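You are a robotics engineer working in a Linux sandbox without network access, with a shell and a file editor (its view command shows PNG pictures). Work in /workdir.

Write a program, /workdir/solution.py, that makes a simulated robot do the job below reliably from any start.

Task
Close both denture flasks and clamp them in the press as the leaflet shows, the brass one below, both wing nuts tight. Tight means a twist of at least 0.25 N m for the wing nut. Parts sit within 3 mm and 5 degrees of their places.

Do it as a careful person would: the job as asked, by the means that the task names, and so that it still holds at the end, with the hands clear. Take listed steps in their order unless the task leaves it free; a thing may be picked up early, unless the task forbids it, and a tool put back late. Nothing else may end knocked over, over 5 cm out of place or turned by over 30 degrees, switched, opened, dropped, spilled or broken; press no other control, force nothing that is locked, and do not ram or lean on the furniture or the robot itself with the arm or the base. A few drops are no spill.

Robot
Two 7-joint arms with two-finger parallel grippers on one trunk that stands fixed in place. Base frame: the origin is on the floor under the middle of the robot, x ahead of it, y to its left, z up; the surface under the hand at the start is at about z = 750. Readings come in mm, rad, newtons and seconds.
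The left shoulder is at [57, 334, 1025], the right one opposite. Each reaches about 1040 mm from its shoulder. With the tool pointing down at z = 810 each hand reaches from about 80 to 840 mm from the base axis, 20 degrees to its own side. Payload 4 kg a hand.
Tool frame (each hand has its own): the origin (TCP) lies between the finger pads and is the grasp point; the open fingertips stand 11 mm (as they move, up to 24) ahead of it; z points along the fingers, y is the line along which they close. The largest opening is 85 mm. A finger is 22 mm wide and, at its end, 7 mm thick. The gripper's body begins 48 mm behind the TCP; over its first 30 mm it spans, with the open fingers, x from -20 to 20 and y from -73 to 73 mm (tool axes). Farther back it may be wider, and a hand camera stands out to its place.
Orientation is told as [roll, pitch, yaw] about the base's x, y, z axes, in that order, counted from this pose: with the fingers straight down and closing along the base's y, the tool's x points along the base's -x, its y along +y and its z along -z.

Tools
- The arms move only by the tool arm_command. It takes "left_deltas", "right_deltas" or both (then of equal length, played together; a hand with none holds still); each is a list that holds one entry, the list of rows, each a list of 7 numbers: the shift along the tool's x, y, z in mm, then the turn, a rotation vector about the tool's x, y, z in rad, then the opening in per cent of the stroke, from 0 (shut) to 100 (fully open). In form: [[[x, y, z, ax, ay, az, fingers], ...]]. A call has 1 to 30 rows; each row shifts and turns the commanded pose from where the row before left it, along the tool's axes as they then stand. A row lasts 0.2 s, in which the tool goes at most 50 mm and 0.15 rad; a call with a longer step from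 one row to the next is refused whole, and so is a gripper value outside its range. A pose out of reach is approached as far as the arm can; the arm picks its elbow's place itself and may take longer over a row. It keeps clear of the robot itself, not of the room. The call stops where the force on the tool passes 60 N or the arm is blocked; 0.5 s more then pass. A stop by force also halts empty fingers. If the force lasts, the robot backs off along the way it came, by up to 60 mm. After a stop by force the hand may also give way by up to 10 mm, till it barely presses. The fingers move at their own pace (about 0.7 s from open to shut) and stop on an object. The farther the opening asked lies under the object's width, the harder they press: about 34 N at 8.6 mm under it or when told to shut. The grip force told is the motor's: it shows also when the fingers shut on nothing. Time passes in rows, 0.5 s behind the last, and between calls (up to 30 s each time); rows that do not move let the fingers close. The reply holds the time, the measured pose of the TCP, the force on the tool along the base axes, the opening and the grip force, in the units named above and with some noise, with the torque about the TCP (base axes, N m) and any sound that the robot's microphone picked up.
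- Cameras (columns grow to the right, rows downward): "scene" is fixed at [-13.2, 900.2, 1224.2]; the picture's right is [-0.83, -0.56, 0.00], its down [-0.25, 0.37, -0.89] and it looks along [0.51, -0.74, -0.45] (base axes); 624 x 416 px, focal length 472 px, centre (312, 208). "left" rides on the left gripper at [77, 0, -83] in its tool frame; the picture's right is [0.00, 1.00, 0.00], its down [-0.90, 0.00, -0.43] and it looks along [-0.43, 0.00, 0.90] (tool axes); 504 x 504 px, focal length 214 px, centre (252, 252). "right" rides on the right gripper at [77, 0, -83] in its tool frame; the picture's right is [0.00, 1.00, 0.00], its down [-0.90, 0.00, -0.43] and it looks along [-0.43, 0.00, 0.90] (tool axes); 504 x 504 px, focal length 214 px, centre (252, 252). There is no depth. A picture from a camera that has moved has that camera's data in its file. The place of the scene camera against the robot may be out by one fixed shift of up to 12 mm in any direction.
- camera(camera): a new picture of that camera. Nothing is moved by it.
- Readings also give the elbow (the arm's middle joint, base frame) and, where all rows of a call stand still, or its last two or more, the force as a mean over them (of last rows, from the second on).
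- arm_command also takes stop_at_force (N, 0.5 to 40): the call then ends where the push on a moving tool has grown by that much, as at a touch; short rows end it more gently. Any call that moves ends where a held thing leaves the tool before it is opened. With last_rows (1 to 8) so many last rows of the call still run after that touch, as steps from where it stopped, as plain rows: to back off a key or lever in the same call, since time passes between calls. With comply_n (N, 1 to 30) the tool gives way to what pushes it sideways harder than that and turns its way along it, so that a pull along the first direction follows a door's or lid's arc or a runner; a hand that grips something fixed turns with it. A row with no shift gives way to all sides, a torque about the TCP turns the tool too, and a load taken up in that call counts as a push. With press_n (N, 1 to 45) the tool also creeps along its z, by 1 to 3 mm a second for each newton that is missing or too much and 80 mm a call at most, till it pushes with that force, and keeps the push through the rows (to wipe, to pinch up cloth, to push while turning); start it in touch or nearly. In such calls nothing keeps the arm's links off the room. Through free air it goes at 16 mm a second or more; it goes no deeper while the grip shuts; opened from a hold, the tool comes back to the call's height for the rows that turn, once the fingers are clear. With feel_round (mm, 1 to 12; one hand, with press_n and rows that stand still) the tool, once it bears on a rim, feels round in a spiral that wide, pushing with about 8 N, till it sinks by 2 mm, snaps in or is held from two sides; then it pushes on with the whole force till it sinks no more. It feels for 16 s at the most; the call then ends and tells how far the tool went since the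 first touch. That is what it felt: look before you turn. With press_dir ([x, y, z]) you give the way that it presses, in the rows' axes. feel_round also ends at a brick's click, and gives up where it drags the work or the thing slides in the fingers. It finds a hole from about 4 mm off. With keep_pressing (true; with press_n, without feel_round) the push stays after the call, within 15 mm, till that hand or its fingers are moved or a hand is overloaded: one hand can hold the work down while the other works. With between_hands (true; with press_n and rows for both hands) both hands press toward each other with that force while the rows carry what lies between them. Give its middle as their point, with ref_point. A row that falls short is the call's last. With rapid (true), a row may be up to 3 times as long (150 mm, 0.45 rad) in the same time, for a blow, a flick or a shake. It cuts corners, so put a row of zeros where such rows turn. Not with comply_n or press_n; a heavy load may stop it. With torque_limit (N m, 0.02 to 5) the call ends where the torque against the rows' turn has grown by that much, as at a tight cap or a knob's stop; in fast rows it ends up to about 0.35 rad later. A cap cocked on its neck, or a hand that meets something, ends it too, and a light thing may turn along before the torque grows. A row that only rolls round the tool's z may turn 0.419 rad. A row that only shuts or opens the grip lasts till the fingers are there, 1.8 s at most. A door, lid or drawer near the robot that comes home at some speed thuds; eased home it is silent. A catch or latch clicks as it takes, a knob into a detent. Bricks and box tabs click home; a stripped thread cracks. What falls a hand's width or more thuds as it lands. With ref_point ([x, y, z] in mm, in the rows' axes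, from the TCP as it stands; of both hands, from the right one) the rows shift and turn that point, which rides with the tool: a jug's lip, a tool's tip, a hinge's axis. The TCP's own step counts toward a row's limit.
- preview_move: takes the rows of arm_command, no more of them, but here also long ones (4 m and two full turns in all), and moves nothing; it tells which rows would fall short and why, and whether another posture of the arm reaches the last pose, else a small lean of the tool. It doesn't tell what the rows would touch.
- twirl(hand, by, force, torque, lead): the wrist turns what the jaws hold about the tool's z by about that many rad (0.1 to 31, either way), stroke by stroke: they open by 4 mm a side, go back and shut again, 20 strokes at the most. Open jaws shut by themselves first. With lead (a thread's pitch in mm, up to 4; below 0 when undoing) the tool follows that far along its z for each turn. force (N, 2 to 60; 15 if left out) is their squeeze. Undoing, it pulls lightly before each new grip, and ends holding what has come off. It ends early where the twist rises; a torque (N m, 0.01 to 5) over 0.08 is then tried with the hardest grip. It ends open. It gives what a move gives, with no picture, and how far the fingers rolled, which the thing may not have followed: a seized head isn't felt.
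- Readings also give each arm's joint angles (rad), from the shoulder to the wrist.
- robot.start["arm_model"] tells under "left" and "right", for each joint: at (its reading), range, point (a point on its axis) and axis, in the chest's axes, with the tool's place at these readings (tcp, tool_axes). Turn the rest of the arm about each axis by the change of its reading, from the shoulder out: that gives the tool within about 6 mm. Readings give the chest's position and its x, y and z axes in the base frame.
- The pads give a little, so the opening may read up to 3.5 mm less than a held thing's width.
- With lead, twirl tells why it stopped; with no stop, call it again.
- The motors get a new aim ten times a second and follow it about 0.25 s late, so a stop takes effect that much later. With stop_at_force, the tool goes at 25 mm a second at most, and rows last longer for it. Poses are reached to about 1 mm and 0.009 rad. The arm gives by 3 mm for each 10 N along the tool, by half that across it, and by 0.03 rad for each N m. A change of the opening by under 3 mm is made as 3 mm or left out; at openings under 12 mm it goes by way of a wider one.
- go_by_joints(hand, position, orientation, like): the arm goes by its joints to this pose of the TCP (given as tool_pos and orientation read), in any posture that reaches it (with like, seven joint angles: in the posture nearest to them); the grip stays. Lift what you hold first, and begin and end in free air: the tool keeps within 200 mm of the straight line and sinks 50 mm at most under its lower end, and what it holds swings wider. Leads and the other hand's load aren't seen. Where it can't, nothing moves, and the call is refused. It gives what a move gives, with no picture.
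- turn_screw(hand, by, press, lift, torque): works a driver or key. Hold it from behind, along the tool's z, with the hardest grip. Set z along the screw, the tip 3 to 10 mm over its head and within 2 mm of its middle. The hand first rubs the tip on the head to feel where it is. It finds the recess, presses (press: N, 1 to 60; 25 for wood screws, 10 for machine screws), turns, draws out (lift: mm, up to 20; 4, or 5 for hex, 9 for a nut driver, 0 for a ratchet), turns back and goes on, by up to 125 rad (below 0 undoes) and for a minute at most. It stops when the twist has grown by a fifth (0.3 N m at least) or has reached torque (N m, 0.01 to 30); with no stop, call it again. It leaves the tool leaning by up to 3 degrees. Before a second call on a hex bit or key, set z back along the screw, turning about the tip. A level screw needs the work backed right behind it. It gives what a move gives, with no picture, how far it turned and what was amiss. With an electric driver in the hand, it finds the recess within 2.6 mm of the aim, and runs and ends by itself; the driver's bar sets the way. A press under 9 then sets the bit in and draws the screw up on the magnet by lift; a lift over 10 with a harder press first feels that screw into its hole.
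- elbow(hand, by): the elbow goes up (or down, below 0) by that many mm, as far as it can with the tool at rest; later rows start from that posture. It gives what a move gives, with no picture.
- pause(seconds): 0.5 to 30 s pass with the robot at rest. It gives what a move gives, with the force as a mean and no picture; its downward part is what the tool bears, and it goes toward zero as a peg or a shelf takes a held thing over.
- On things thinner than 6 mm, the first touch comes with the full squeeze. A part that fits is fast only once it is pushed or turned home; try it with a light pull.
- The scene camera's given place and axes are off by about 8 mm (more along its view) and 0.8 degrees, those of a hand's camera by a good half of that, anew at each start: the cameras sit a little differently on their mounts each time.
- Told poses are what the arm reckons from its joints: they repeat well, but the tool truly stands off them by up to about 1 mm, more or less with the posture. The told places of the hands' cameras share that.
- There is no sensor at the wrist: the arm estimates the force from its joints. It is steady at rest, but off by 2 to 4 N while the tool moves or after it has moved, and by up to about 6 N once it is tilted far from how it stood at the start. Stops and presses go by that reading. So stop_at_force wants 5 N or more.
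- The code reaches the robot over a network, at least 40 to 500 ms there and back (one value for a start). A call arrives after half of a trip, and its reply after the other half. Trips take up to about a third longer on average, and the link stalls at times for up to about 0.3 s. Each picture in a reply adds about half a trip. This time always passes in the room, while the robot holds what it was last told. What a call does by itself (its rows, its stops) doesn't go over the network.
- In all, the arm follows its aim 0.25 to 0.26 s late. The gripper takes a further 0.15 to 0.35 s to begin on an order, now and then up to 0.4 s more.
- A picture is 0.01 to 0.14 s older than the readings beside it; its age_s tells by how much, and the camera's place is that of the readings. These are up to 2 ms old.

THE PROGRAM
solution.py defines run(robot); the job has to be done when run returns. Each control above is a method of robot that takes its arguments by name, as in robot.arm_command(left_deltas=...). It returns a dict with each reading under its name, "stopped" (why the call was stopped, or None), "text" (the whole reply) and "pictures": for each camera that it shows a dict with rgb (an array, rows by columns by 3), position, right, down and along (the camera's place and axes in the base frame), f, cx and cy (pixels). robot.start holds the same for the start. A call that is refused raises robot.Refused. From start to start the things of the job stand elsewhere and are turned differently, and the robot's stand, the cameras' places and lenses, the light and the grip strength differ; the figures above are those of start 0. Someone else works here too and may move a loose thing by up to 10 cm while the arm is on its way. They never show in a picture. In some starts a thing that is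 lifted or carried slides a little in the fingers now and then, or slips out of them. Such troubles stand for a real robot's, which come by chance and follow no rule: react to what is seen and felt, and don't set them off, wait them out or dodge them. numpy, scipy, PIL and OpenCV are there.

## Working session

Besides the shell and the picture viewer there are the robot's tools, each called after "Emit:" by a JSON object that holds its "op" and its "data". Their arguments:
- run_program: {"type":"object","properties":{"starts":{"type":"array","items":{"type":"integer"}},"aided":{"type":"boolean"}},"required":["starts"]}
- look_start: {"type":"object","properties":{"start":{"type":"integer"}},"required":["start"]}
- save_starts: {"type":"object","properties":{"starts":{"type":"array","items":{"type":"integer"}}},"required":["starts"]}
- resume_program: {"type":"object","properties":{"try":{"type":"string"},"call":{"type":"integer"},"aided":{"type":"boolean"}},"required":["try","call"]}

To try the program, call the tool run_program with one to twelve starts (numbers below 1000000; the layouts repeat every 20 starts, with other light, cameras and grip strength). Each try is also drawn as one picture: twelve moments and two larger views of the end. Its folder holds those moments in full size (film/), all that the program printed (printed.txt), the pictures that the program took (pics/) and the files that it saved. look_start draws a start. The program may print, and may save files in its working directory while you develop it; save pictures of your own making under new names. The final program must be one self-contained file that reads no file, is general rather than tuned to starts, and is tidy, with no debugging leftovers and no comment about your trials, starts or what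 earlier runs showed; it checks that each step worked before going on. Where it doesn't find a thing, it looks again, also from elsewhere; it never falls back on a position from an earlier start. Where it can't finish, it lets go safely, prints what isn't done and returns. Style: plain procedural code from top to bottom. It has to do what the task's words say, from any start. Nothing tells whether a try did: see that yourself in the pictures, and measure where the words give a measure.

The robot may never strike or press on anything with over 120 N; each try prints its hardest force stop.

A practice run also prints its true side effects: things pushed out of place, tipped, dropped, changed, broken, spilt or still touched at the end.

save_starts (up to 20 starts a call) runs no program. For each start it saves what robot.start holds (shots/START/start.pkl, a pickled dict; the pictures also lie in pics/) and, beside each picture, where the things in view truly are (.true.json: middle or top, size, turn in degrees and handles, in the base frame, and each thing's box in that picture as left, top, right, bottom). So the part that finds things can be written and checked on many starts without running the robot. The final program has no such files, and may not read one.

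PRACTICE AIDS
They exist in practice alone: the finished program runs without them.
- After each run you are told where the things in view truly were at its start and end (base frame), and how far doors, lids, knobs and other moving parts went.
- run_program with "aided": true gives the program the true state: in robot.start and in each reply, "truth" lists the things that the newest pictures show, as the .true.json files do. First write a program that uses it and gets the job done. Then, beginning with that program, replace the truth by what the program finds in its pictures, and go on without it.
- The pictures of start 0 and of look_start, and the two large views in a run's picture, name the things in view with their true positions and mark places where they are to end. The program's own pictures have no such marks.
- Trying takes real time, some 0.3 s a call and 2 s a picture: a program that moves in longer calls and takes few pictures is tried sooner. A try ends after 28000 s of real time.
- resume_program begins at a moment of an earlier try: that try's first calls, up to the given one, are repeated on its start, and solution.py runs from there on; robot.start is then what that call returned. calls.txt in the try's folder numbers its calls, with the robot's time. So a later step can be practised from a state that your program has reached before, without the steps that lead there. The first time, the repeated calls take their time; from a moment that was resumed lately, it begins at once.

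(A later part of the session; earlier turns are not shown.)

```bash
cd /workdir && cat src/3_motion.py src/4_looking.py
```

```text
# ---------------------------------------------------------------- moving
# A pose is x, y, z, the tool's yaw (which counts whole turns, as the wrist does) and its lean about x and y.

class Trouble(Exception):
    """A step did not go as planned."""


class NotFound(Exception):
    """Something that the job needs is nowhere to be seen."""


class OutOfReach(Trouble):
    """The arm's joints could not follow a move."""


DOWN = np.diag([-1.0, 1.0, -1.0, 1.0])
SHOULDER = {"left": np.array([58.0, 334.0, 1025.0]), "right": np.array([58.0, -334.0, 1025.0])}
MIDDLE_YAW = {"left": 2.7, "right": -3.55}
REST = {"left": np.array([430, 400, 1030, 2.8, 0, 0.0]), "right": np.array([420, -310, 1030, -3.4, 0, 0.0])}
REST_JOINTS = {"left": [-0.89, 0.49, -1.26, 1.64, 0.47, 1.37, 0], "right": [0.97, 0.5, 1.2, 1.6, -0.45, 1.37, 0]}
WRIST = (0, 0, -309.5)
SHORTEST, LONGEST = 258, 726    # from the shoulder to the wrist
OPEN = 85
GIVE = 0.3                      # of the arm along the tool, in mm for each newton

STATE = {}      # the robot, its last reply, the table's extent, the press and the held thing
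AIM = {}        # each hand's commanded pose
OPENING = {}    # each hand's commanded opening
THINGS = []     # everything on the table whose place is known


def frame_of(pose):
    return shift(*pose[:3]) @ turn(*pose[4:]) @ turn(z=pose[3]) @ DOWN


def middle_yaw(hand, frame):
    """The yaw at which the wrist's last joint stands near the middle of its range."""
    x, y, _ = apply(frame, WRIST) - SHOULDER[hand]
    return MIDDLE_YAW[hand] + math.atan2(y, x)


def pose_of(hand, frame, near=None):
    near = middle_yaw(hand, frame) if near is None else near
    upright = frame @ DOWN
    lean = tilt_of(upright) * unit(math.atan2(upright[1, 2], upright[0, 2]) + PI / 2)
    yaw = yaw_of(turn(*-lean) @ upright)
    return np.array([*frame[:3, 3], near + wrap(yaw - near), *lean])


def twist_of(hand, pose):
    return pose[3] - middle_yaw(hand, frame_of(pose))


def raised(pose, height):
    return pose + (0, 0, height, 0, 0, 0)


def strain(hand, pose):
    """How awkward this pose is for the arm: 0 if easy, infinite if out of its reach."""
    length, twist = norm(apply(frame_of(pose), WRIST) - SHOULDER[hand]), abs(twist_of(hand, pose))
    crossing = pose[1] < REST["right"][1] + 170 if hand == "left" else pose[1] > REST["left"][1] - 170
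    elbow_at_wall = hand == "right" and pose[4] > 0.65
    if not SHORTEST < length < LONGEST or twist > 2.7 or crossing or elbow_at_wall:
        return math.inf
    return max(0, length - 680, 310 - length) / 25 + max(0, twist - 1.8) * 1.5


def tool(hand):
    frame = shift(*STATE["reply"][hand + "_tool_pos"])
    frame[:3, :3] = Rotation.from_euler("xyz", STATE["reply"][hand + "_orientation"]).as_matrix()
    return frame @ DOWN


def finger_gap(hand):
    return STATE["reply"][hand + "_finger_gap"]


def call(control, **arguments):
    robot = STATE["robot"]
    try:
        reply = getattr(robot, control)(**arguments)
    except robot.Refused as refusal:
        raise Trouble(f"{control} was refused: {refusal}")
    if "left_tool_pos" in reply:
        STATE["reply"] = reply
    return reply


def look(hand):
    picture = call("camera", camera=hand)["pictures"][hand]
    return make_view(hand, picture, tool(hand), min(round(finger_gap(hand)), OPEN))


def rows_to(hand, poses):
    frames = [frame_of(pose) for pose in [AIM[hand], *poses]]
    steps = [inv(before) @ after for before, after in zip(frames, frames[1:])]
    return {hand + "_deltas": [[[*step[:3, 3].tolist(), *rotation_vector(step).tolist(), 100 * OPENING[hand] / OPEN]
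                                for step in steps]]}


def lose(hand):
    """Note that the held thing has fallen: it is to be sought under the hand, or on its seat if that is nearer."""
    thing, STATE["held"] = STATE["held"], None
    if thing:
        last = middle_of(thing["kind"], tool(hand) @ thing["held"])
        under, seat = shift(*last[:2], TABLE), seat_of(thing)
        thing["frame"], thing["guesses"] = (seat, [under]) if norm(seat[:2, 3] - last[:2]) < 25 else (under, [])
    raise Trouble("it has slipped out of the fingers")


def command(hand, poses, **options):
    """One call, a row to each pose. Tells whether it ended at the touch or twist that the options ask for."""
    reply = call("arm_command", **rows_to(hand, poses), **options)
    stop = reply["stopped"] or next((key for key in reply if "out of reach" in key), None)
    line = np.concatenate([np.linspace(a, b, 20) for a, b in zip([AIM[hand], *poses], poses)])
    errors = line - pose_of(hand, tool(hand), line[:, 3].mean())
    errors[:, 3] = wrap(errors[:, 3])
    nearest = np.argmin(norm(errors * (1, 1, 1, 100, 100, 100), axis=1))
    measured = line[nearest] - errors[nearest]
    AIM[hand] = np.array(poses[-1]) if not stop else line[nearest] if "row's line" in stop else measured
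    if "press_n" in options:
        AIM[hand] = np.r_[measured[:3], AIM[hand][3:]]
    if stop and "out of reach" in stop:
        raise OutOfReach(stop)
    if stop and "left the tool" in stop:
        lose(hand)
    if stop and not options:
        raise Trouble(stop.split(";")[0])
    return bool(stop)


def move(hand, *poses, speed=45, turning=0.14, **options):
    """Go along the lines through these poses, easing in and out. Speeds are for a row."""
    corners = np.array([AIM[hand], *poses])
    change = np.diff(corners, axis=0)
    rows = np.maximum(norm(change[:, :3], axis=1) / speed, (abs(change[:, 3]) + norm(change[:, 4:], axis=1)) / turning)
    along = np.r_[0, np.cumsum(rows + 1e-6)]
    stretches = np.linspace(0, along[-1], math.ceil(along[-1] / 26) + 1)
    for begin, end in zip(stretches, stretches[1:]):
        count = math.ceil(end - begin) + (3 if end - begin > 1 else 0)
        pace = np.minimum(np.minimum(np.arange(count), np.arange(count)[::-1]) + 1, 4)
        marks = begin + (end - begin) * np.cumsum(pace) / pace.sum()
        if command(hand, list(np.array([np.interp(marks, along, column) for column in corners.T]).T), **options):
            return True
    return False


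def touch(hand, *poses, force=8):
    """Move slowly, and tell whether something stopped the hand on the way."""
    return move(hand, *poses, speed=4.5, stop_at_force=force)


def set_fingers(hand, opening):
    if OPENING[hand] != opening:
        OPENING[hand] = opening
        command(hand, [AIM[hand]])


def go_to_rest_by_joints(hand):
    pose = REST[hand]
    reply = call("go_by_joints", hand=hand, position=pose[:3].tolist(), orientation=[0, 0, float(pose[3])],
                 like=REST_JOINTS[hand])
    AIM[hand] = pose_of(hand, tool(hand)) if reply["stopped"] else pose.copy()
    if reply["stopped"]:
        raise Trouble(reply["stopped"].split(";")[0])


def out_of_posture(hand):
    """Whether the wrist has flipped over or the elbow has wandered, as they do after many moves."""
    joints = STATE["reply"][hand + "_joint angles"]
    return joints[5] < 0 or joints[1] < 0 or abs(joints[2] - REST_JOINTS[hand][2]) > 0.9


# ---------------------------------------------------------------- keeping clear

def others_than(thing):
    return [other for other in THINGS if other is not thing and other["frame"] is not None]


def height_map(things):
    """The top of these things over each cell of the grid. A wall stands at the table's right edge."""
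    heights = np.where(GRID[..., 1] < STATE["table"][0, 1], 2000, TABLE).astype(np.float32)
    for thing in things:
        shape = SHAPES[thing["kind"]]
        near = norm(GRID - apply(thing["frame"], shape["middle"])[:2], axis=2) < shape["radius"] + 4
        faces = shape["faces"] @ inv(thing["frame"])
        upward = np.where(abs(faces[..., 2:3]) < 1e-6, 1e-6, faces[..., 2:3])
        level = -(faces[..., :2] @ GRID[near].T + faces[..., 3:]) / upward
        top, bottom = np.where(upward > 0, level, np.inf).min(1), np.where(upward < 0, level, -np.inf).max(1)
        heights[near] = np.maximum(heights[near], np.where(top >= bottom, top, 0).max(0))
    return heights


def widened(heights, margin):
    size = 2 * round(margin / CELL) + 1
    return cv2.dilate(heights, cv2.getStructuringElement(cv2.MORPH_ELLIPSE, (size, size)))


def headroom(heights, frame, cloud):
    """How far the cloud, set at this frame, could sink before it touches."""
    points = apply(frame, cloud)
    cells = np.round((points[:, :2] - GRID[0, 0]) / CELL).astype(int).clip(0, np.array(heights.shape) - 1)
    return (points[:, 2] - heights[cells[:, 0], cells[:, 1]]).min()


def wall_room(pose, cloud):
    return apply(frame_of(pose), cloud)[:, 1].min() - STATE["table"][0, 1]


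def sweep(hand, start, goal):
    """Poses from start to goal, swung round the shoulder so that the arm neither folds nor stretches more."""
    ends = np.array([start, goal])
    x, y = (ends[:, :2] - SHOULDER[hand][:2]).T
    count = 2 + int(max(norm(goal[:2] - start[:2]) / 14, norm(goal[3:] - start[3:]) / 0.1))
    poses = np.linspace(start, goal, count)
    radius, bearing = np.linspace(*np.hypot(x, y), count), np.linspace(*np.arctan2(y, x), count)
    poses[:, :2] = SHOULDER[hand][:2] + radius[:, None] * unit(bearing)
    return poses


def route(hand, corners, heights, cloud, room):
    """Poses that take the cloud through the corners, as low as leaves this room; None if out of reach."""
    poses = np.concatenate([sweep(hand, a, b) for a, b in zip(corners, corners[1:])])
    lowest = []
    for pose in poses:
        pose[1] += max(0, 24 - wall_room(pose, cloud))
        frame = frame_of(pose)
        x, y, z = apply(frame, WRIST) - SHOULDER[hand]
        folded = (SHORTEST + 4) ** 2 - x ** 2 - y ** 2
        unfolding = math.sqrt(folded) - z if folded > 0 else -999
        lowest.append(pose[2] + max(room - headroom(heights, frame, cloud), unfolding))
    lowest = np.array([max(lowest[max(index - 1, 0):index + 2]) for index in range(len(poses))])
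    lowest[[0, -1]] = np.maximum(lowest[[0, -1]], poses[[0, -1], 2])
    lowest = np.minimum(np.maximum.accumulate(lowest), np.maximum.accumulate(lowest[::-1])[::-1])
    index = np.arange(len(poses))
    poses[:, 2] = (lowest - 16 * abs(index[:, None] - index)).max(1)
    in_reach = [strain(hand, pose) < math.inf for pose in poses]      # it may begin out of reach, but not leave it
    return [*poses, corners[-1]] if in_reach[-1] and in_reach == sorted(in_reach) else None


def best_route(hand, start, goal, heights, cloud, room):
    """The lowest of the ways to the goal: direct, or round the front of the press."""
    ways, press = [[start, goal]], STATE["press"]["frame"]
    for far, near, order in ((start, goal, 1), (goal, start, -1)):
        if press is not None and norm(near[:2] - press[:2, 3]) < 130:
            aside = np.clip((far - near)[:3] @ press[:3, 0], -130, 130)
            for detour in ([(0, -140)], [(aside, -140), (0, -140)], [(aside, -170), (0, -170)]):
                ways.append([far, *[near + np.r_[press[:3, :2] @ corner, 0, 0, 0] for corner in detour], near][::order])
    routes = [poses for poses in (route(hand, way, heights, cloud, room) for way in ways) if poses]
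    return min(routes, key=lambda poses: np.mean(poses, 0)[2] + np.max(poses, 0)[2] + len(poses), default=None)


def go_clear(hand, goal, load):
    """Go to the goal clear of all known things. A load is the held thing's cloud in the tool's frame."""
    cloud = hand_cloud(min(round(finger_gap(hand)), OPEN))
    cloud = cloud if load is None else np.r_[cloud, load]
    heights = np.maximum(height_map(others_than(STATE["held"])), TABLE + 45)    # loose things may have been moved
    for margin, room in ((20, 25), (12, 10), (6, 5))[0 if load is None else 1:]:
        poses = best_route(hand, AIM[hand], goal, widened(heights, margin), cloud, room)
        if poses:
            move(hand, *poses, speed=45 if load is None else 28, turning=0.14 if load is None else 0.11)
            AIM[hand] += 0.35 * (pose_of(hand, tool(hand), goal[3]) - AIM[hand])
            return
    raise Trouble("there is no clear way")


def rest(hand, load=None):
    """Bring the arm to its rest: in a clear line as far as it can, and the remainder by its joints."""
    with contextlib.suppress(OutOfReach):
        go_clear(hand, REST[hand], load)
    go_to_rest_by_joints(hand)


def travel(hand, goal, load=None):
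    """Go to the goal, by way of the rest if the arm's posture calls for it."""
    light = load is None or STATE["held"]["kind"] in SMALL
    if not (light and out_of_posture(hand)):
        with contextlib.suppress(OutOfReach):
            return go_clear(hand, goal, load)
    rest(hand, load)
    go_clear(hand, goal, load)


def make_room_for(hand):
    other = "left" if hand == "right" else "right"
    if norm(AIM[other][:3] - REST[other][:3]) > 20:
        rest(other)


# ---------------------------------------------------------------- looking about

SURVEY = {"left": ((520, PI / 2), (330, PI / 2), (150, PI / 2), (330, 3 * PI / 2)),
          "right": ((-330, -PI / 2), (-140, -PI / 2), (-200, -3 * PI / 2))}
SURE = {"bottom": 0.5, "ring": 0.55, "lid": 0.55, "bar": 0.5, "spring": 0.36, "nut": 0.36, "press": 0.4}


def on_table():
    return ((GRID > STATE["table"][0] + 6) & (GRID < STATE["table"][1] - 6)).all(2)


def look_from(hand, poses):
    make_room_for(hand)
    views = []
    for pose in poses:
        travel(hand, pose)
        set_fingers(hand, OPEN)
        views.append(look(hand))
    return views


def survey(x):
    """Views of the whole table, from this far ahead."""
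    return [view for hand, stations in SURVEY.items()
            for view in look_from(hand, [np.array([x, y, 1010, yaw, 0, 0]) for y, yaw in stations])]


def vantage(hand, point, height, twist, heights):
    """A clear pose from which the camera shows this point, with the wrist turned so far from its middle."""
    yaw = middle_yaw(hand, shift(*point) @ DOWN) + twist
    options = []
    for aside in offset_grid(140, 20):
        pose = np.array([*(point[:2] + 35 * unit(yaw) + aside[:2]), height, yaw, 0, 0])
        pose[2] += max(0, 26 - headroom(heights, frame_of(pose), hand_cloud(OPEN)))
        options.append((norm(aside) + 0.7 * pose[2] + 25 * strain(hand, pose), pose))
    return min(options, key=lambda option: option[0])[1]


def look_around(hand, point, height, twists):
    heights = widened(height_map(others_than(None)), 20)
    poses = [vantage(hand, point, height, twist, heights) for twist in twists]
    if abs(poses[0][3] - AIM[hand][3]) > abs(poses[-1][3] - AIM[hand][3]):
        poses.reverse()
    return look_from(hand, poses)


def shift_press(frame):
    """Note this frame for the press, with all that sits in it. Returns the change."""
    press = STATE["press"]
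    change = frame @ inv(press["frame"])
    for thing in THINGS:
        if thing is press or thing.get("done"):
            thing["frame"] = change @ thing["frame"]
    return change


def find_press():
    """Find the table and the press, and learn from the press how the cameras sit. Returns the views."""
    press = STATE["press"]
    for x in (470, 380, 540):
        views = survey(x)
        for hand in MOUNT:
            learn_table_tint(hand, [view for view in views if view["hand"] == hand])
        STATE["table"] = table_extent(views)
        for seen in detect(("press",), views, [], on_table())[:1]:
            press["frame"], scores = seen["frame"], []
            for hand in ("right", "left"):
                views += look_around(hand, press["frame"][:3, 3], 990, (-1.7, 0, 1.7))
                press["frame"], _ = fit("press", press["frame"], [view for view in views if view["hand"] == hand],
                                        [], LEVEL, (8, 5, 3, 2, 1.2, 1), calibrate=True)
                scores += [fit("press", press["frame"], [view], [], FIXED, (1.2,))[1] for view in views[-3:]]
            if min(scores) > SURE["press"]:
                return views
            MOUNT.update(left=np.eye(4), right=np.eye(4))
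    raise NotFound("the press was not found")


def find_furniture(views):
    """The leaflet stands behind the press, and a board with pegs or ridges lies on each side of it."""
    centre = STATE["press"]["frame"][:2, 3]
    for kind, aside, fittings in (("leaflet", (165, 0), []),
                                  ("board", (-60, 285), [("peg", 40, -33.5), ("peg", 100, -33.5)]),
                                  ("board", (-60, -285), [("ridge", 70, -39.5), ("ridge", 70, -109)])):
        frame, _ = locate(kind, centre + aside, views, others_than(None))
        THINGS.append(dict(kind=kind, frame=frame))
        THINGS.extend(dict(kind=fitting, frame=frame @ shift(x, y)) for fitting, x, y in fittings)


def frames_of(thing, sightings, sureness):
    return [seen["frame"] for seen in sightings if (seen["kind"], seen["colour"]) == (thing["kind"], thing["colour"])
            and seen["score"] > sureness * SURE[thing["kind"]]]


def take_stock(views):
    """Find all parts that are not yet in the press, the large ones first."""
    loose = [thing for thing in THINGS if "place" in thing and not thing["done"]]
    for thing in loose:
        thing["frame"] = None
    for kinds in (("bar",), FLASK, ("spring",), ("nut",)):
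        wanted = [thing for thing in loose if thing["kind"] in kinds]
        sightings = detect(kinds, views, others_than(None), on_table()) if wanted else []
        for thing in wanted:
            thing["guesses"] = frames_of(thing, sightings, 0.7)
            next_guess(thing)


def next_guess(thing):
    """Take the next place at which the thing may be and no other thing is."""
    taken = [middle_of(other["kind"], other["frame"]) for other in others_than(thing) if other.get("done") is False]
    free = [frame for frame in thing["guesses"]
            if all(norm(middle_of(thing["kind"], frame) - middle) > 18 for middle in taken)]
    thing["frame"], thing["guesses"] = free[0] if free else None, free[1:]


def ground_under(point):
    """The height of the table, a board or the press's base at this place."""
    grounds = [thing for thing in THINGS if thing["kind"] in ("board", "press")]
    return point[2] - headroom(height_map(grounds), np.eye(4), [point])


def settle(thing, views):
    """Fit the thing's frame to the views; set it level if it stands flat on the ground or its seat."""
    kind, others = thing["kind"], others_than(thing)
    frame, score = fit(kind, thing["frame"], views, others, LOOSE, (2, 1.5, 1.2))
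    if kind in FLASK:           # being round, it fits fairly well at a wrong turn too
        frames = [frame @ turn(z=yaw) for yaw in np.arange(1, 30) * PI / 30 - PI / 2]
        turned = match(kind, frames, np.zeros((1, 3)), views, others, LOOSE)
        frame, score = turned if turned[1] > score + 0.04 else (frame, score)
    lowest = lowest_point(kind, frame)
    support = seat_of(thing)[2, 3] if is_near_seat(thing) else ground_under(middle_of(kind, frame))
    if kind in SMALL and tilt_of(frame) > 0.7 and -8 < lowest - support < 4:
        lying = freedom(5, 5, 0.02, 0.01, 0.01, 0.2)
        frame, score = fit(kind, shift(z=support - lowest) @ frame, views, others, lying, (2, 1.2))
    elif tilt_of(frame) < 0.2 and abs(frame[2, 3] - support) < 4:
        level = fit(kind, shift(*frame[:2, 3], support) @ turn(z=yaw_of(frame)), views, others, LEVEL, (2, 1.2))
        if tilt_of(frame) < 0.04 or level[1] > score - (0.02 if kind in FLASK else 0.08):
            frame, score = level
    thing["frame"] = frame
    return score


def seat_of(thing):
    return STATE["press"]["frame"] @ thing["place"]


def is_near_seat(thing):
    return norm(thing["frame"][:3, 3] - seat_of(thing)[:3, 3]) < 60


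def see_in_press(thing, views):
    """Whether the views show the thing at its seat or, if it is a large one, anywhere on top of the stack."""
    kind, seat, others = thing["kind"], seat_of(thing), others_than(thing)
    frames = [seat @ turn(z=yaw) for yaw in np.arange(1 if kind == "spring" else 18) * PI / 18]
    offsets = offset_grid(12 if kind in SMALL else 63, 3, (0, 4, 8))
    frame, score = match(kind, frames + [thing["frame"]], offsets, views, others, LOOSE)
    frame = face_up(kind, frame)
    if score < SURE[kind] or frame[2, 3] < seat[2, 3] - 2.5 or colour_of(kind, frame, views) != thing["colour"]:
        return False
    if kind == "lid" and not agrees_with_denture(kind, frame, views):       # that is the open ring
        return False
    thing["frame"] = oriented(kind, frame, views, others)
    return True


def inspect(thing):
    """Look closely where the thing is thought to be, and round about. Returns views of it, or None."""
    kind, others, seat = thing["kind"], others_than(thing), seat_of(thing)[:3, 3]
    kinds = FLASK if kind in FLASK else (kind,)
    for _ in range(3):
        middle = middle_of(kind, thing["frame"])
        hand = min(SHOULDER, key=lambda side: norm(middle - SHOULDER[side]) - 100 * (side == "left"))
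        may_be_on_stack = kind not in SMALL and thing["troubles"] > 0 and norm((middle - seat)[:2]) < 150
        height = max(middle[2], seat[2] + 5 if may_be_on_stack else 0, TABLE + 20) + 75
        views = look_around(hand, middle, height, (-0.7, 0.7))
        if (may_be_on_stack or is_near_seat(thing)) and see_in_press(thing, views):
            return views
        around = on_table() & (norm(GRID - middle[:2], axis=2) < 170)
        frames = (frames_of(thing, recognise(kinds, [middle[:2]], views, others), 1)
                  or frames_of(thing, detect(kinds, views, others, around), 0.8))
        if not frames:
            return None
        thing["frame"] = frames[0]
        if norm(middle_of(kind, frames[0]) - middle) < 25:
            sure = settle(thing, views) > SURE[kind]
            return views if sure and lowest_point(kind, thing["frame"]) > TABLE - 4 else None
    return None


def fallen_frames(kind):
    """Groups of frames, from the press's: a small thing lies about its base, a large one leans on the stack's front."""
    if kind in SMALL:
        spots = [spot for spot in offset_grid(84, 28) if norm(spot) > 45]
        return [[shift(*spot) @ frame for frame in resting_frames(kind)] for spot in spots]
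    twists = [turn(z=angle) for angle in np.arange(-2, 3) * 0.15]
    groups = [[a @ turn(x=tilt) @ b for a in twists for b in twists] for tilt in np.arange(0.3, 1.6, 0.12)]
    return [[shift(0, -60 - middle_of(kind, frame)[1], -lowest_point(kind, frame)) @ frame for frame in group]
            for group in groups]


def overlaps(kind, frame, others):
    """Whether such a thing at this frame would lie partly inside another."""
    points = apply(frame, SHAPES[kind]["hull"])
    return any((distance_to(SHAPES[other["kind"]]["faces"] @ inv(other["frame"]), points) < -3).mean() > 0.03
               for other in others)


def inspect_press(thing):
    """Look whether the thing has fallen at the press. Returns views of it, or None."""
    kind, others, press = thing["kind"], others_than(thing), STATE["press"]["frame"]
    views = look_around("left", apply(press, (0, -60, 0)), 990, (-2.2, -1.1, 0, 1.1))
    offsets = offset_grid(*(14, 2) if kind in SMALL else (30, 3), (0, BASE_HEIGHT))
    fits = [match(kind, press @ np.array(group), offsets, views, others, LOOSE) for group in fallen_frames(kind)]
    for frame, score in sorted(fits, key=lambda result: -result[1]):
        likely = score > 0.8 * SURE[kind] and colour_of(kind, frame, views) == thing["colour"]
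        if likely and not overlaps(kind, frame, others):
            thing["frame"] = frame
            settle(thing, views)
            return views
    return None


def look_again(x):
    """Survey the table anew: things may have been moved, the press too."""
    views, press = survey(x), STATE["press"]
    stack = [thing for thing in THINGS if thing.get("done")]
    frame, score = fit("press", press["frame"], views, stack, LEVEL)
    if score < SURE["press"]:
        frames = [press["frame"] @ turn(z=yaw) for yaw in np.arange(-0.9, 0.91, 0.1)]
        frame, score = match("press", frames, offset_grid(120, 4), nearest_views(views, frame[:3, 3], 4), [], LEVEL)
    if score > 0.7 * SURE["press"]:
        shift_press(frame)
    take_stock(views)
    STATE["stale"] = False


def find(thing):
    """Close views of the thing, after looking over the whole table again if need be."""
    for x in (None, 470, 380, 540):
        if x:
            look_again(x)
        thing["guesses"].append(seat_of(thing))
        while thing["frame"] is not None or thing["guesses"]:
            views = thing["frame"] is not None and inspect(thing)
            if views:
                return views
            next_guess(thing)
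        views = thing["troubles"] and inspect_press(thing)
        if views:
            return views
    raise NotFound(f"the {thing['name']} was not found")
```

```bash
cd /workdir && cat /tmp/c2.py; echo ------; cat /tmp/c3.py; echo ------; cat dev/rv.py; echo -----; cat dev/drop.py; echo ----; cat dev/harness.py; cat dev/ed.py
```

```text
exec(open('/workdir/dev/rv.py').read())
v=V('059_start139',104); t=TH('second nut'); t['frame']=shift(594.5,187,750)@turn(z=3.4) if 0 else t['frame']
vs=[V('059_start139',103),v]; t=TH('second nut'); print(settle(t,vs),desc(t['frame']),desc(STATE['press']['frame']))
t['tried']=[]
hand,F,g,seat=choose(t,free_spots(t),True); goal=pose_of(hand,F@g['frame']@shift(z=-APPROACH)); print(hand,goal,AIM[hand],strain(hand,goal))
H=np.maximum(height_map(others_than(None)),TABLE+45); cloud=hand_cloud(g['opening'])
for m,room in ((20,25),(12,10),(6,5),(2,0)):
    print(m,room,room-headroom(widened(H,m),frame_of(goal),cloud), best_route(hand,AIM[hand],goal,widened(H,m),cloud,room) is not None, best_route(hand,REST[hand],goal,widened(H,m),cloud,room) is not None)
for h in (0,20,40,60,100): print(h,norm(apply(frame_of(raised(goal,h)),WRIST)-SHOULDER[hand]))
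------
exec(open('/workdir/dev/rv.py').read())
run=sys.argv[1]; k=int(sys.argv[2]); name=sys.argv[3]
vs=[V(run,k-1),V(run,k)]; t=TH(name); t['tried']=[]
q=[q for q in vs[1]['truth'] if t['kind'] in q['name'] and q['centre'][2]<800][0]
t['frame'],s=locate(t['kind'],np.array(q['centre'][:2]),vs,others_than(t)); print(settle(t,vs),desc(t['frame']),desc(STATE['press']['frame']))
H=height_map(others_than(t)); maps=[widened(H,m) for m in (2,6,12)]
for hand in SHOULDER:
    ok=[(round(awkwardness(hand,F,g,g['opening'],maps),1),g['width'],pose_of(hand,F@g['frame'])[3:].round(1).tolist()) for F,g in ways_to_hold(t)]
    print(hand,[o for o in ok if o[0]<99][:6],len(ok))
    hr=[(round(float(min(headroom(maps[0],F@g['frame'],hand_cloud(w)) for w in (g['width'],g['opening']))),1),g['width'],round(strain(hand,pose_of(hand,F@g['frame'])),1),pose_of(hand,F@g['frame'])[2:].round(1).tolist()) for F,g in ways_to_hold(t)]
    print(sorted(hr,reverse=True)[:4])
p=choose(t,free_spots(t),True); print(p and (p[0],p[2]['width'],pose_of(p[0],p[1]@p[2]['frame']),desc(p[3])))
sheet([draw(v,[(t['kind'],t['frame'])],s=1) for v in vs],'a')
------
import sys,glob,pickle,time
for f in sorted(glob.glob('/workdir/src/[0-9]*.py')): exec(compile(open(f).read(),f,'exec'))
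sys.path.insert(0,'/workdir/dev')
from mont import mont,L
np.set_printoptions(precision=2,suppress=True,linewidth=200)
def V(run,n,state=True):
    d=L(glob.glob(f'/workdir/runs/{run}/v{n:03d}.pkl')[0])
    if state:
        MOUNT.update(d['mount']); TABLE_TINT.update(d['tint']); THINGS[:]=d['things']; AIM.update(d['aim']); OPENING.update(d['opening'])
        STATE.update(table=d['table'],press=THINGS[0],held=None,busy=None)
    return dict(make_view(d['hand'],d['pic'],d['tool'],d['gap']),rgb=d['pic']['rgb'],truth=d['truth'],n=n)
def TH(name): return [t for t in THINGS if t.get('name')==name][0]
def desc(F): return f'{F[:3,3].round(1)} yaw {math.degrees(yaw_of(F)):.1f} tilt {math.degrees(tilt_of(F)):.1f}'
def draw(view,things,box=None,s=2,others=(),extra=None):
    im=cv2.resize(view['rgb'].astype(np.uint8),None,fx=s,fy=s,interpolation=cv2.INTER_CUBIC); allp=[]
    for k,F in things:
        p,h=visible_edges(view,SHAPES[k],F,others)
        if not len(p): continue
        px,_=project(view,apply(F,p)); n=edge_normals(view,px,h@F[:3,:3].T); o,c=edge_offsets(view,px,n,1.2)
        allp.append(px)
        for q,cc in zip(px,c): cv2.circle(im,tuple(int(v) for v in ((q+.5)*s-.5)*16),16 if s>2 else 12,(0,255,0) if cc>.4 else (255,0,0),-1,cv2.LINE_AA,4)
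    if extra is not None:
        for q in project(view,extra)[0]: cv2.circle(im,tuple(int(v) for v in ((q+.5)*s-.5)*16),24,(0,0,255),-1,cv2.LINE_AA,4)
    if box and allp:
        allp=np.concatenate(allp); c=((allp.min(0)+allp.max(0))/2*s).astype(int); c=np.clip(c,box//2,504*s-box//2)
        im=im[c[1]-box//2:c[1]+box//2,c[0]-box//2:c[0]+box//2]
    elif box: im=im[:box,:box]
    return np.ascontiguousarray(im)
def sheet(ims,name,cols=3):
    h=max(i.shape[0] for i in ims); w=max(i.shape[1] for i in ims); rows=-(-len(ims)//cols)
    out=np.zeros((rows*h,min(cols,len(ims))*w,3),np.uint8)
    for k,i in enumerate(ims): out[k//cols*h:k//cols*h+i.shape[0],k%cols*w:k%cols*w+i.shape[1]]=i
    cv2.imwrite(f'/workdir/view/{name}.png',out[...,::-1])
import json
def VP(run,n,ref,gap=85):
    "view from a plain run's picture; ref = a harness view of the same start and hand"
    f=glob.glob(f'/workdir/runs/{run}/pics/{n:03d}_*.png')[0]; hand=f.split('_')[-1][:-4]
    pic=json.load(open(f[:-3]+'json')); pic['rgb']=cv2.imread(f)[...,::-1].copy()
    given=np.eye(4); given[:3]=np.array([pic[k] for k in ("right","down","along","position")],float).T
    assert ref['hand']==hand
    return dict(make_view(hand,pic,given@inv(ref['given'])@ref['tool'],gap),rgb=pic['rgb'])
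-----

# ---- development only: let things fall on the way, to practise the recovery
_RNG = np.random.default_rng()
_mv0 = move
def move(hand, *poses, speed=45, turning=0.14, **options):
    t = STATE["held"]
    if speed == 28 and t and len(poses) > 8 and t.get("drops", 0) < 1 and _RNG.random() < _DROP.get(t["kind"], 0):
        t["drops"] = t.get("drops", 0) + 1
        near = [i for i, p in enumerate(poses) if i > 2 and norm(middle_of(t["kind"], frame_of(p) @ t["held"])[:2] - STATE["press"]["frame"][:2, 3]) < 110]
        k = int(_RNG.choice(near)) if near else int(_RNG.integers(3, len(poses))); c0 = globals()["command"]; left = [k / 1.7 + 1]
        def cut(hand, ps, **o):
            n = int(min(left[0], len(ps) - 1)) if left[0] < len(ps) or norm(ps[-1] - poses[-1]) < 1 else None
            left[0] -= len(ps)
            if n is None: return c0(hand, ps, **o)
            ps = ps[:n + 4]; rows = rows_to(hand, ps); OPENING[hand] = min(OPEN, round(finger_gap(hand)) + 12)
            for row in rows[hand + "_deltas"][0][n:]: row[6] = 100 * OPENING[hand] / OPEN
            call("arm_command", **rows); AIM[hand] = pose_near(hand, tool(hand)) if False else np.array(ps[-1])
            look(hand); c = middle_of(t["kind"], tool(hand) @ t["held"])
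            ts = [q for q in _H["truth"] if q["name"].split()[-1] == t["kind"]]
            q = min(ts, key=lambda q: norm((c - q["centre"])[:2])) if ts else None
            _log("DROP", t["name"], c.round(), "rel", apply(inv(STATE["press"]["frame"]), c).round(), q and (q["centre"], q["tilt"]))
            globals()["command"] = c0
            lose(hand)
        globals()["command"] = cut
        try: return _mv0(hand, *poses, speed=speed, turning=turning, **options)
        finally: globals()["command"] = c0
    return _mv0(hand, *poses, speed=speed, turning=turning, **options)
_DROP = dict(bottom=0.7, ring=1, lid=0.7, bar=0.7, spring=0.6, nut=0.5)
----


# ================================================================ development harness
import pickle as _pk, time as _tm, traceback as _tb
np.set_printoptions(precision=1, suppress=True, linewidth=200)
_H = dict(truth=[], log=open("log.txt", "w"), n=0, views=[])
def _log(*a):
    print(f"[{STATE['reply']['time_s']:.0f}]", *a, file=_H["log"], flush=True)
def _err(kind, F, name=""):
    ts = [t for t in _H["truth"] if t["name"].split()[-1] == kind and (kind not in FLASK or t["name"][:5] == name[:5])]
    if not ts or F is None: return "-"
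    c = apply(F, [0, 0, ts[0]["size"][2] / 2]); t = min(ts, key=lambda t: norm(c - t["centre"]))
    per = 360 if kind == "bottom" else 180
    y = "" if kind == "spring" else f" y{(math.degrees(yaw_of(F)) - t['yaw'] + per / 2) % per - per / 2:.0f}"
    return f"err{(c - t['centre']).round(1)}{y} t{math.degrees(tilt_of(F)):.0f}/{t['tilt']}"
def _terr(thing): return _err(thing["kind"], thing["frame"], thing.get("name", ""))
_call = call
def call(control, **a):
    r = _call(control, **a)
    if control == "arm_command":
        h = "left" if "left_deltas" in a else "right"; _H["pull"], _H["last"] = _H.get("last"), (r[h + "_tool_pos"][2], r[h + "_wrist_force"][2]); _H["pull"] = (_H["pull"] or ())[:2] + _H["last"]
    if control == "camera": _H["cam"] = _H.get("cam", 0) + 1
    if r.get("truth") and control == "camera":
        _H["truth"] = r["truth"]
        for t in r["truth"]:
            old = [u for u in _H.get("all", []) if u["name"] == t["name"]]
            busy = [q for q in THINGS if q.get("tried") and not q["done"] and q["kind"] == t["name"].split()[-1]]
            if old and not busy and t["centre"][2] < 850 and len(old) >= (2 if t["name"].split()[-1] in SMALL else 1) and min(norm(np.array(t["centre"]) - u["centre"]) for u in old) > 6:
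                _log("MOVED", t["name"], [u["centre"] for u in old], "->", t["centre"], t.get("yaw"), t.get("tilt"))
        _H["all"] = r["truth"] + [t for t in _H.get("all", []) if all(norm(np.array(t["centre"]) - u["centre"]) > 2 for u in r["truth"])]
    if r.get("stopped") and control != "camera": _log("   stop", {k: v for k, v in a.items() if "deltas" not in k}, r["stopped"][:110])
    for k in r:
        if "sound" in k or "heard" in k or "feel" in k: _log("   ", k, r[k])
    if control in ("arm_command", "go_by_joints"):
        h = a.get("hand") or ("left" if "left_deltas" in a else "right")
        print(r["time_s"], control[:2], h, *r[h + "_joint angles"], *r[h + "_elbow"], *r[h + "_tool_pos"], *r[h + "_wrist_force"], file=_H.setdefault("j", open("joints.txt", "w") if "j" not in _H else None), flush=True)
    if "right_elbow" in r and STATE["table"][0, 1] + 95 > r["right_elbow"][1]: _log("   ELBOW", r["right_elbow"])
    return r
_mv = make_view
def make_view(hand, picture, tool, gap):
    v = _mv(hand, picture, tool, gap); _H["n"] += 1; v["n"] = _H["n"]
    _pk.dump(dict(hand=hand, pic={**picture, "rgb": np.asarray(picture["rgb"], np.uint8)}, tool=tool, gap=gap, truth=_H["truth"], mount=dict(MOUNT), tint=dict(TABLE_TINT), table=STATE["table"],
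                  things=[{k: w for k, w in t.items()} for t in THINGS], aim=dict(AIM), opening=dict(OPENING), time=STATE["reply"]["time_s"]), open(f"v{_H['n']:03d}.pkl", "wb"))
    return v
_fit = fit
def fit(*a, **k):
    r = _fit(*a, **k); _H["score"] = r[1]; _H.setdefault("scores", []).append(r[1]); return r
_match = match
def match(*a, **k):
    r = _match(*a, **k); _H["mscore"] = r[1]; return r
def _wrap(name, after):
    f = globals()[name]
    def g(*a, **k):
        t0 = _tm.process_time(); _H["scores"] = []
        r = f(*a, **k); s = after(r, *a, **k)
        if s: _log(name, s, f"cpu{_tm.process_time() - t0:.0f}" if _tm.process_time() - t0 > 4 else "")
        return r
    globals()[name] = g
_wrap("find_press", lambda r: f"{_err('press', STATE['press']['frame'])} s{np.array(_H['scores'][-8:]).round(2).tolist()} table {STATE['table'].ravel()}")
def _stock(r, v):
    _H["truth"] = _H["all"] if "all" in _H and not any(t.get("done") for t in THINGS) else _H["truth"]
    return "; ".join(f"{t['name']} {'?' if t['frame'] is None else _terr(t)}" for t in THINGS if "name" in t and not t["done"])
_wrap("take_stock", _stock)
_wrap("inspect", lambda r, t: f"== {t['name']} v{_H['n']} {'ok' if r else 'FAIL'} s{_H['score']:.2f} m{_H['mscore']:.2f} {_terr(t)}")
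_wrap("choose", lambda r, t, s, **k: "none" if r is None else f"{r[0]} cost{r[2]['cost']:.1f} w{r[2]['width']} pick{pose_of(r[0], r[1] @ r[2]['frame'])} put{pose_of(r[0], r[3] @ r[2]['frame'])}")
_wrap("settle", lambda r, t, v: f"v{_H['n']} s{r:.2f} {_terr(t)}" if len(v) != 2 else "")
def _held(r, h, t, **k):
    D = t["held"] @ t["grip"]["frame"]; d = t["held"][:3, 3] - inv(t["grip"]["frame"])[:3, 3]
    return f"v{_H['n']} s{_H['scores'][0]:.2f}/{_H['mscore']:.2f} gap{finger_gap(h)} fz{STATE['reply'][h + '_wrist_force'][2]} slid{d} rot{np.degrees(rotation_vector(D))} {_terr(t)} z{t['frame'][2, 3] - TABLE:.1f}"
_wrap("see_held", _held)
_wrap("refit_press", lambda r, v: f"s{_H['score']:.2f} {_err('press', STATE['press']['frame'])}")
def _sits(r, t, s):
    e = inv(s) @ t["frame"]
    return f"{r} {middle_of(t['kind'], e) - SHAPES[t['kind']]['middle']} y{math.degrees(wrap(yaw_of(e), PI)):.1f} t{math.degrees(tilt_of(e)):.1f}" if norm(e[:3, 3]) < 60 else ""
_wrap("sits_on", _sits)
_wrap("start_thread", lambda r, h, n: f"{r} {AIM[h][:3]} {STATE['reply'][h + '_wrist_force']}")
def _nuts(): return " ".join(f"({t['centre'][2]:.0f},{t['yaw']:.0f})" for t in sorted(_H["truth"], key=lambda t: t["centre"][1]) if "nut" in t["name"] and t["centre"][2] > 900)
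_wrap("tighten", lambda r, n: f"{n['name']} {r} m{_H['mscore']:.2f} z{n['frame'][2, 3]:.2f} {_nuts()}")
_wrap("twist_nut", lambda r, h, n, t: f"{r} Mz{STATE['reply'][h + '_moment'][2]} gap{finger_gap(h)} F{STATE['reply'][h + '_wrist_force']}" if r or t < 0.2 else "")
_wrap("look_again", lambda r, x: f"{_err('press', STATE['press']['frame'])}")
_wrap("out_of_posture", lambda r, h: f"{h} {STATE['reply'][h + '_joint angles']}" if r else "")
_wrap("is_fast", lambda r, h: f"{r} {_H['pull']}")
_wrap("see_in_press", lambda r, t, v: f"{r} m{_H['mscore']:.2f}")
_wrap("let_go", lambda r: "done")
_ti = Trouble.__init__
def _tinit(self, *a): Exception.__init__(self, *a); _log("TROUBLE", *a, f"v{_H['n']}", [f.name for f in _tb.extract_stack()[-7:-1] if f.name not in ("g",)])
Trouble.__init__ = _tinit
_wrap("inspect_press", lambda r, t: f"== {t['name']} v{_H['n']} {'ok' if r else 'FAIL'} s{_H['score']:.2f} {_terr(t)}")
def sub(f,a,b,cnt=1):
    import glob
    f=glob.glob(f'/workdir/src/{f}_*.py')[0] if isinstance(f,int) else f
    s=open(f).read(); assert s.count(a)>=1,(f,a); open(f,'w').write(s.replace(a,b,cnt))
```

```bash
cd /workdir && cat src/1_geometry.py
```

```text
"""Close both denture flasks and clamp them in the press.

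The leaflet's order: brass bottom, ring and lid, alloy bottom, ring and lid, the bar, two springs,
two wing nuts. Things are found by fitting their outlines to the hand cameras' pictures.
Lengths are in mm, angles in rad. A frame is a 4 x 4 matrix in the base frame.
"""
import contextlib
import functools
import itertools
import math

import cv2
import numpy as np
from numpy.linalg import inv, norm
from scipy.linalg import block_diag
from scipy.spatial.transform import Rotation

PI = math.pi
HALVES = (0, PI)
TABLE = 750.0
POSTS, POST_HEIGHT, BASE_HEIGHT = (-66.0, 66.0), 186.0, 16.0
HEIGHT = {"bottom": 24.0, "ring": 28.0, "lid": 10.0, "bar": 12.0, "spring": 22.0, "nut": 26.0}
FLASK, SMALL = ("bottom", "ring", "lid"), ("spring", "nut")


# ---------------------------------------------------------------- frames

def shift(x=0.0, y=0.0, z=0.0):
    frame = np.eye(4)
    frame[:3, 3] = x, y, z
    return frame


def turn(x=0.0, y=0.0, z=0.0):
    frame = np.eye(4)
    frame[:3, :3] = cv2.Rodrigues(np.array([x, y, z], float))[0]
    return frame


def about(point, motion):
    """The motion, made about this point instead of the origin."""
    return shift(*point) @ motion @ shift(*-np.asarray(point, float))


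def apply(frame, points):
    return np.asarray(points, float) @ frame[:3, :3].T + frame[:3, 3]


def rotation_vector(frame):
    return Rotation.from_matrix(frame[:3, :3]).as_rotvec()


def yaw_of(frame):
    return math.atan2(frame[1, 0], frame[0, 0])


def tilt_of(frame):
    return math.acos(np.clip(frame[2, 2], -1, 1))


def wrap(angle, period=2 * PI):
    return (angle + period / 2) % period - period / 2


def unit(angle):
    return np.stack([np.cos(angle), np.sin(angle)], -1)


# ---------------------------------------------------------------- shapes
# A shape is a set of convex prisms. It has their faces (to tell what is hidden or would be
# touched), points along their edges (to match with pictures) and its upright cylinders.

FACES = 26
SIDEWAYS = turn(x=PI / 2)
EDGEWAYS = SIDEWAYS @ turn(y=PI / 2)


def prism(corners, low, high, frame=np.eye(4), sharp=True, edges=True):
    return dict(corners=np.array(corners, float), low=low, high=high, frame=frame,
                sharp=sharp, edges=edges, solid=True)


def block(x0, x1, y0, y1, low, high):
    return prism([(x0, y0), (x1, y0), (x1, y1), (x0, y1)], low, high)


def plate(half_x, half_y, radius, high):
    corners = [np.sign(unit(quarter + PI / 4)) * (half_x - radius, half_y - radius) + radius * unit(quarter + a)
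               for quarter in np.arange(4) * PI / 2 for a in np.linspace(0, PI / 2, 6)]
    return prism(corners, 0, high, sharp=False)


def cylinder(radius, low, high, x=0.0, y=0.0):
    part = prism((x, y) + radius * unit(np.arange(24) * PI / 12), low, high, sharp=False)
    return dict(part, circle=(x, y, radius))


def rim(radius, z, x=0.0, y=0.0):
    """A circle that shows as an edge but bounds no prism: the mouth of a bore."""
    return dict(cylinder(radius, z, z, x, y), solid=False)


def along_line(start, end, spacing):
    count = max(1, round(norm(end - start) / spacing))
    points = start + np.outer((np.arange(count) + 0.5) / count, end - start)
    return points, np.tile((end - start) / norm(end - start), (count, 1))


def prism_faces(part):
    corners = part["corners"]
    sides = np.roll(corners, -1, 0) - corners
    out = np.c_[sides[:, 1], -sides[:, 0]] / norm(sides, axis=1)[:, None]
    out *= np.sign(((corners - corners.mean(0)) * out).sum(1))[:, None]
    faces = np.r_[np.c_[out, np.zeros(len(out)), -(out * corners).sum(1)],
                  [[0, 0, -1, part["low"]], [0, 0, 1, -part["high"]]]]
    return (faces @ inv(part["frame"]))[np.arange(FACES) % len(faces)]


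def prism_edges(part, spacing):
    """Points on the prism's edges, the edges' directions, and points just outside its sides."""
    if "circle" in part:
        x, y, radius = part["circle"]
        angles = np.linspace(0, 2 * PI, max(12, round(2 * PI * radius / spacing)), endpoint=False)
        flat, heading = (x, y) + radius * unit(angles), unit(angles + PI / 2)
    else:
        lines = [along_line(a, b, spacing) for a, b in zip(part["corners"], np.roll(part["corners"], -1, 0))]
        flat, heading = (np.concatenate(column) for column in zip(*lines))
    levels = sorted({part["low"], part["high"]})
    points = [np.c_[flat, np.full(len(flat), z)] for z in levels]
    headings = [np.c_[heading, np.zeros(len(flat))] for _ in levels]
    for corner in part["corners"] if part["sharp"] else []:
        point, direction = along_line(np.r_[corner, part["low"]], np.r_[corner, part["high"]], spacing)
        points.append(point)
        headings.append(direction)
    points, headings = np.concatenate(points), np.concatenate(headings)
    away = points - np.r_[part["corners"].mean(0), 0]
    away[:, 2] = 0
    away -= headings * (away * headings).sum(1)[:, None]
    outside = points + 0.8 * away / norm(away, axis=1)[:, None]
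    outside[:, 2] = np.clip(outside[:, 2], part["low"] + 0.3, part["high"] - 0.3)
    return apply(part["frame"], points), headings @ part["frame"][:3, :3].T, apply(part["frame"], outside)


def distance_to(faces, points):
    """How far each point lies outside the prisms; below 0 inside."""
    return (faces[..., :3] @ points.T + faces[..., 3:]).max(1).min(0)


def make_shape(parts, spacing, probes=((0, 0, 0),)):
    faces = np.array([prism_faces(part) for part in parts if part["solid"]])
    points, headings = [], []
    for part in parts:
        if part["edges"]:
            point, heading, outside = prism_edges(part, spacing)
            free = (distance_to(faces, outside) > 0) | (part["low"] == part["high"])
            points.append(point[free])
            headings.append(heading[free])
    points = np.concatenate(points)
    middle = (points.min(0) + points.max(0)) / 2
    rounds = [(*part["circle"], part["low"], part["high"])
              for part in parts if "circle" in part and part["high"] - part["low"] > 12]
    tips = [(*corner, part["high"]) for part in parts if not part["edges"] for corner in part["corners"]]
    return dict(faces=faces, points=points, headings=np.concatenate(headings), rounds=rounds, spacing=spacing,
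                hull=np.array([*points, *tips]), middle=middle, radius=norm(points - middle, axis=1).max(),
                probes=np.array(probes, float))


def pins(foot):
    return [dict(cylinder(2.5, foot, foot + 6, 0, y), edges=False) for y in (-53, 53)]


def flask_shape(kind):
    high = HEIGHT[kind]
    parts = [block(-9, 9, side * 42, side * 62, 0, high) for side in (-1, 1)] + pins(high)
    if kind == "ring":
        parts += [dict(cylinder(44, 0, high), solid=False), rim(40, high), rim(40, 0)]
        parts += [prism([44 * unit(a), 44 * unit(a + PI / 8), 40.5 * unit(a + PI / 8), 40.5 * unit(a)], 0, high,
                        edges=False) for a in np.arange(16) * PI / 8]
    else:
        parts.append(cylinder(43.5, 0, high))
    if kind == "bottom":
        parts.append(rim(38.7, high))
        parts.append(prism([(-27, 23), (-22, -10), (-10, -25), (10, -25), (22, -10), (27, 23)], high, 39, edges=False))
    probes = [(x, y, high) for x in (-5, 5) for y in (-58, -47, 47, 58)]
    probes += [(*(41.5 * unit(a)), high) for a in np.arange(16) * PI / 8]
    return make_shape(parts, 2.5, probes)


def hand_tip(gap):
    """How far the fingertips stand ahead of the TCP at this opening."""
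    return math.sqrt(57.15 ** 2 - (gap / 2 - 5.7) ** 2) - 32.73


@functools.lru_cache(None)
def hand_shape(gap):
    inner, tip = gap / 2, hand_tip(gap)
    knuckle_y, knuckle_z = np.interp(gap, (20, 85), (66, 73)), np.interp(gap, (20, 85), (-68, -88))
    parts = [block(-20, 20, -40, 40, -100, -48), cylinder(39, -140, -80), cylinder(45, -330, -140),
             block(-56, -30, -16, 16, -124, -80), block(36, 82, -46, 46, -182, -138),
             prism([(36, -128), (36, -116), (68, -102), (72, -114)], -10, 10, SIDEWAYS),
             prism([(64, -91), (88, -80), (99, -103), (75, -115)], -16, 16, SIDEWAYS), cylinder(62, -370, -255)]
    for side in (-1, 1):
        linkage = [(inner, tip - 39), (inner + 13, tip - 39), (inner + 33, tip - 46), (knuckle_y, knuckle_z),
                   (knuckle_y - 5, knuckle_z - 9), (7, -85), (7, -72)]
        parts += [block(-11, 11, side * inner, side * (inner + 7), tip - 38, tip),
                  block(-8, 8, side * inner, side * (inner + 13), tip - 44, tip - 6),
                  prism(np.array(linkage) * (side, 1), -19, 19, EDGEWAYS)]
    return make_shape(parts, 5)


@functools.lru_cache(None)
def hand_cloud(gap):
    """Points all over the hand's surface."""
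    shape = hand_shape(gap)
    across = np.mgrid[-60:101:6, -78:79:6].reshape(2, -1).T
    layers = [np.c_[across, np.full(len(across), z)] for z in np.arange(-366, 25, 6.0)]
    skins = [layer[abs(distance_to(shape["faces"], layer) + 3) < 3] for layer in layers]
    return np.concatenate([shape["points"], *skins])


WING = np.array([(8, 3), (10.5, 3.3), (23.5, 10.5), (24.2, 22), (22, 25), (16, 25.4), (8, 14.5)])
GUM = np.array([(x, y, 28) for x in range(-12, 13, 3) for y in np.arange(-30, -11, 1.5)])    # round the front teeth
PAGE = shift(y=3, z=4) @ turn(x=1.11)
SHAPES = {
    "bottom": flask_shape("bottom"),
    "ring": flask_shape("ring"),
    "lid": flask_shape("lid"),
    "bar": make_shape([block(-80, 80, -20, 20, 0, 12)] + [rim(6.2, 12, x) for x in POSTS], 2.5,
                      [(x, y, 12) for x in np.linspace(-75, 75, 7) for y in (-14, 14)]),
    "spring": make_shape([cylinder(10.2, 0, 22), rim(5.8, 22), rim(5.8, 0)], 1.5,
                         [(*(7 * unit(a)), z) for a in np.arange(4) * PI / 2 for z in (6, 16)]),
    "nut": make_shape([cylinder(10.5, 0, 14), rim(5, 14), rim(5, 0)]
                      + [prism(WING * (side, 1), -2.5, 2.5, SIDEWAYS, sharp=False) for side in (-1, 1)], 1.5,
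                      [(x, 0, 18) for x in (-20, -15, 15, 20)] + [(0, y, 14) for y in (-8, 8)]),
    "press": make_shape([dict(plate(82, 64, 23, BASE_HEIGHT), low=2)] + pins(BASE_HEIGHT)
                        + [dict(cylinder(4.75, BASE_HEIGHT, POST_HEIGHT - 0.7, x), edges=False) for x in POSTS]
                        + [rim(4.15, POST_HEIGHT, x) for x in POSTS], 3,
                        [(x, y, BASE_HEIGHT) for x in (-72, -55, 55, 72) for y in (-50, -25, 25, 50)]),
    "pins": make_shape([cylinder(2.9, 0, 0, 0, y) for y in (-53, 53)], 0.8),
    "holes": make_shape([cylinder(5.1, 0, 0, 0, y) for y in (-53, 53)], 0.8),
    "board": make_shape([plate(140, 160, 14, 8)], 8),
    "peg": make_shape([cylinder(4.5, 8, 20)], 3),
    "ridge": make_shape([block(-25, 25, -4, 4, 8, 16)], 3),
    "leaflet": make_shape([prism([(-210, 0), (210, 0), (210, 292), (-210, 292)], -1, 0, PAGE, sharp=False)], 8),
}


def lowest_point(kind, frame):
    return apply(frame, SHAPES[kind]["hull"])[:, 2].min()


def middle_of(kind, frame):
    return apply(frame, SHAPES[kind]["middle"])


def flipped(kind, frame):
    """The frame of a flask part with the same outline, but the other way up."""
    return frame @ about((0, 0, HEIGHT[kind] / 2), turn(y=PI))


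def is_upside_down(kind, frame):
    return kind in FLASK and bool(frame[2, 2] < 0)


def face_up(kind, frame):
    return flipped(kind, frame) if is_upside_down(kind, frame) else frame
```

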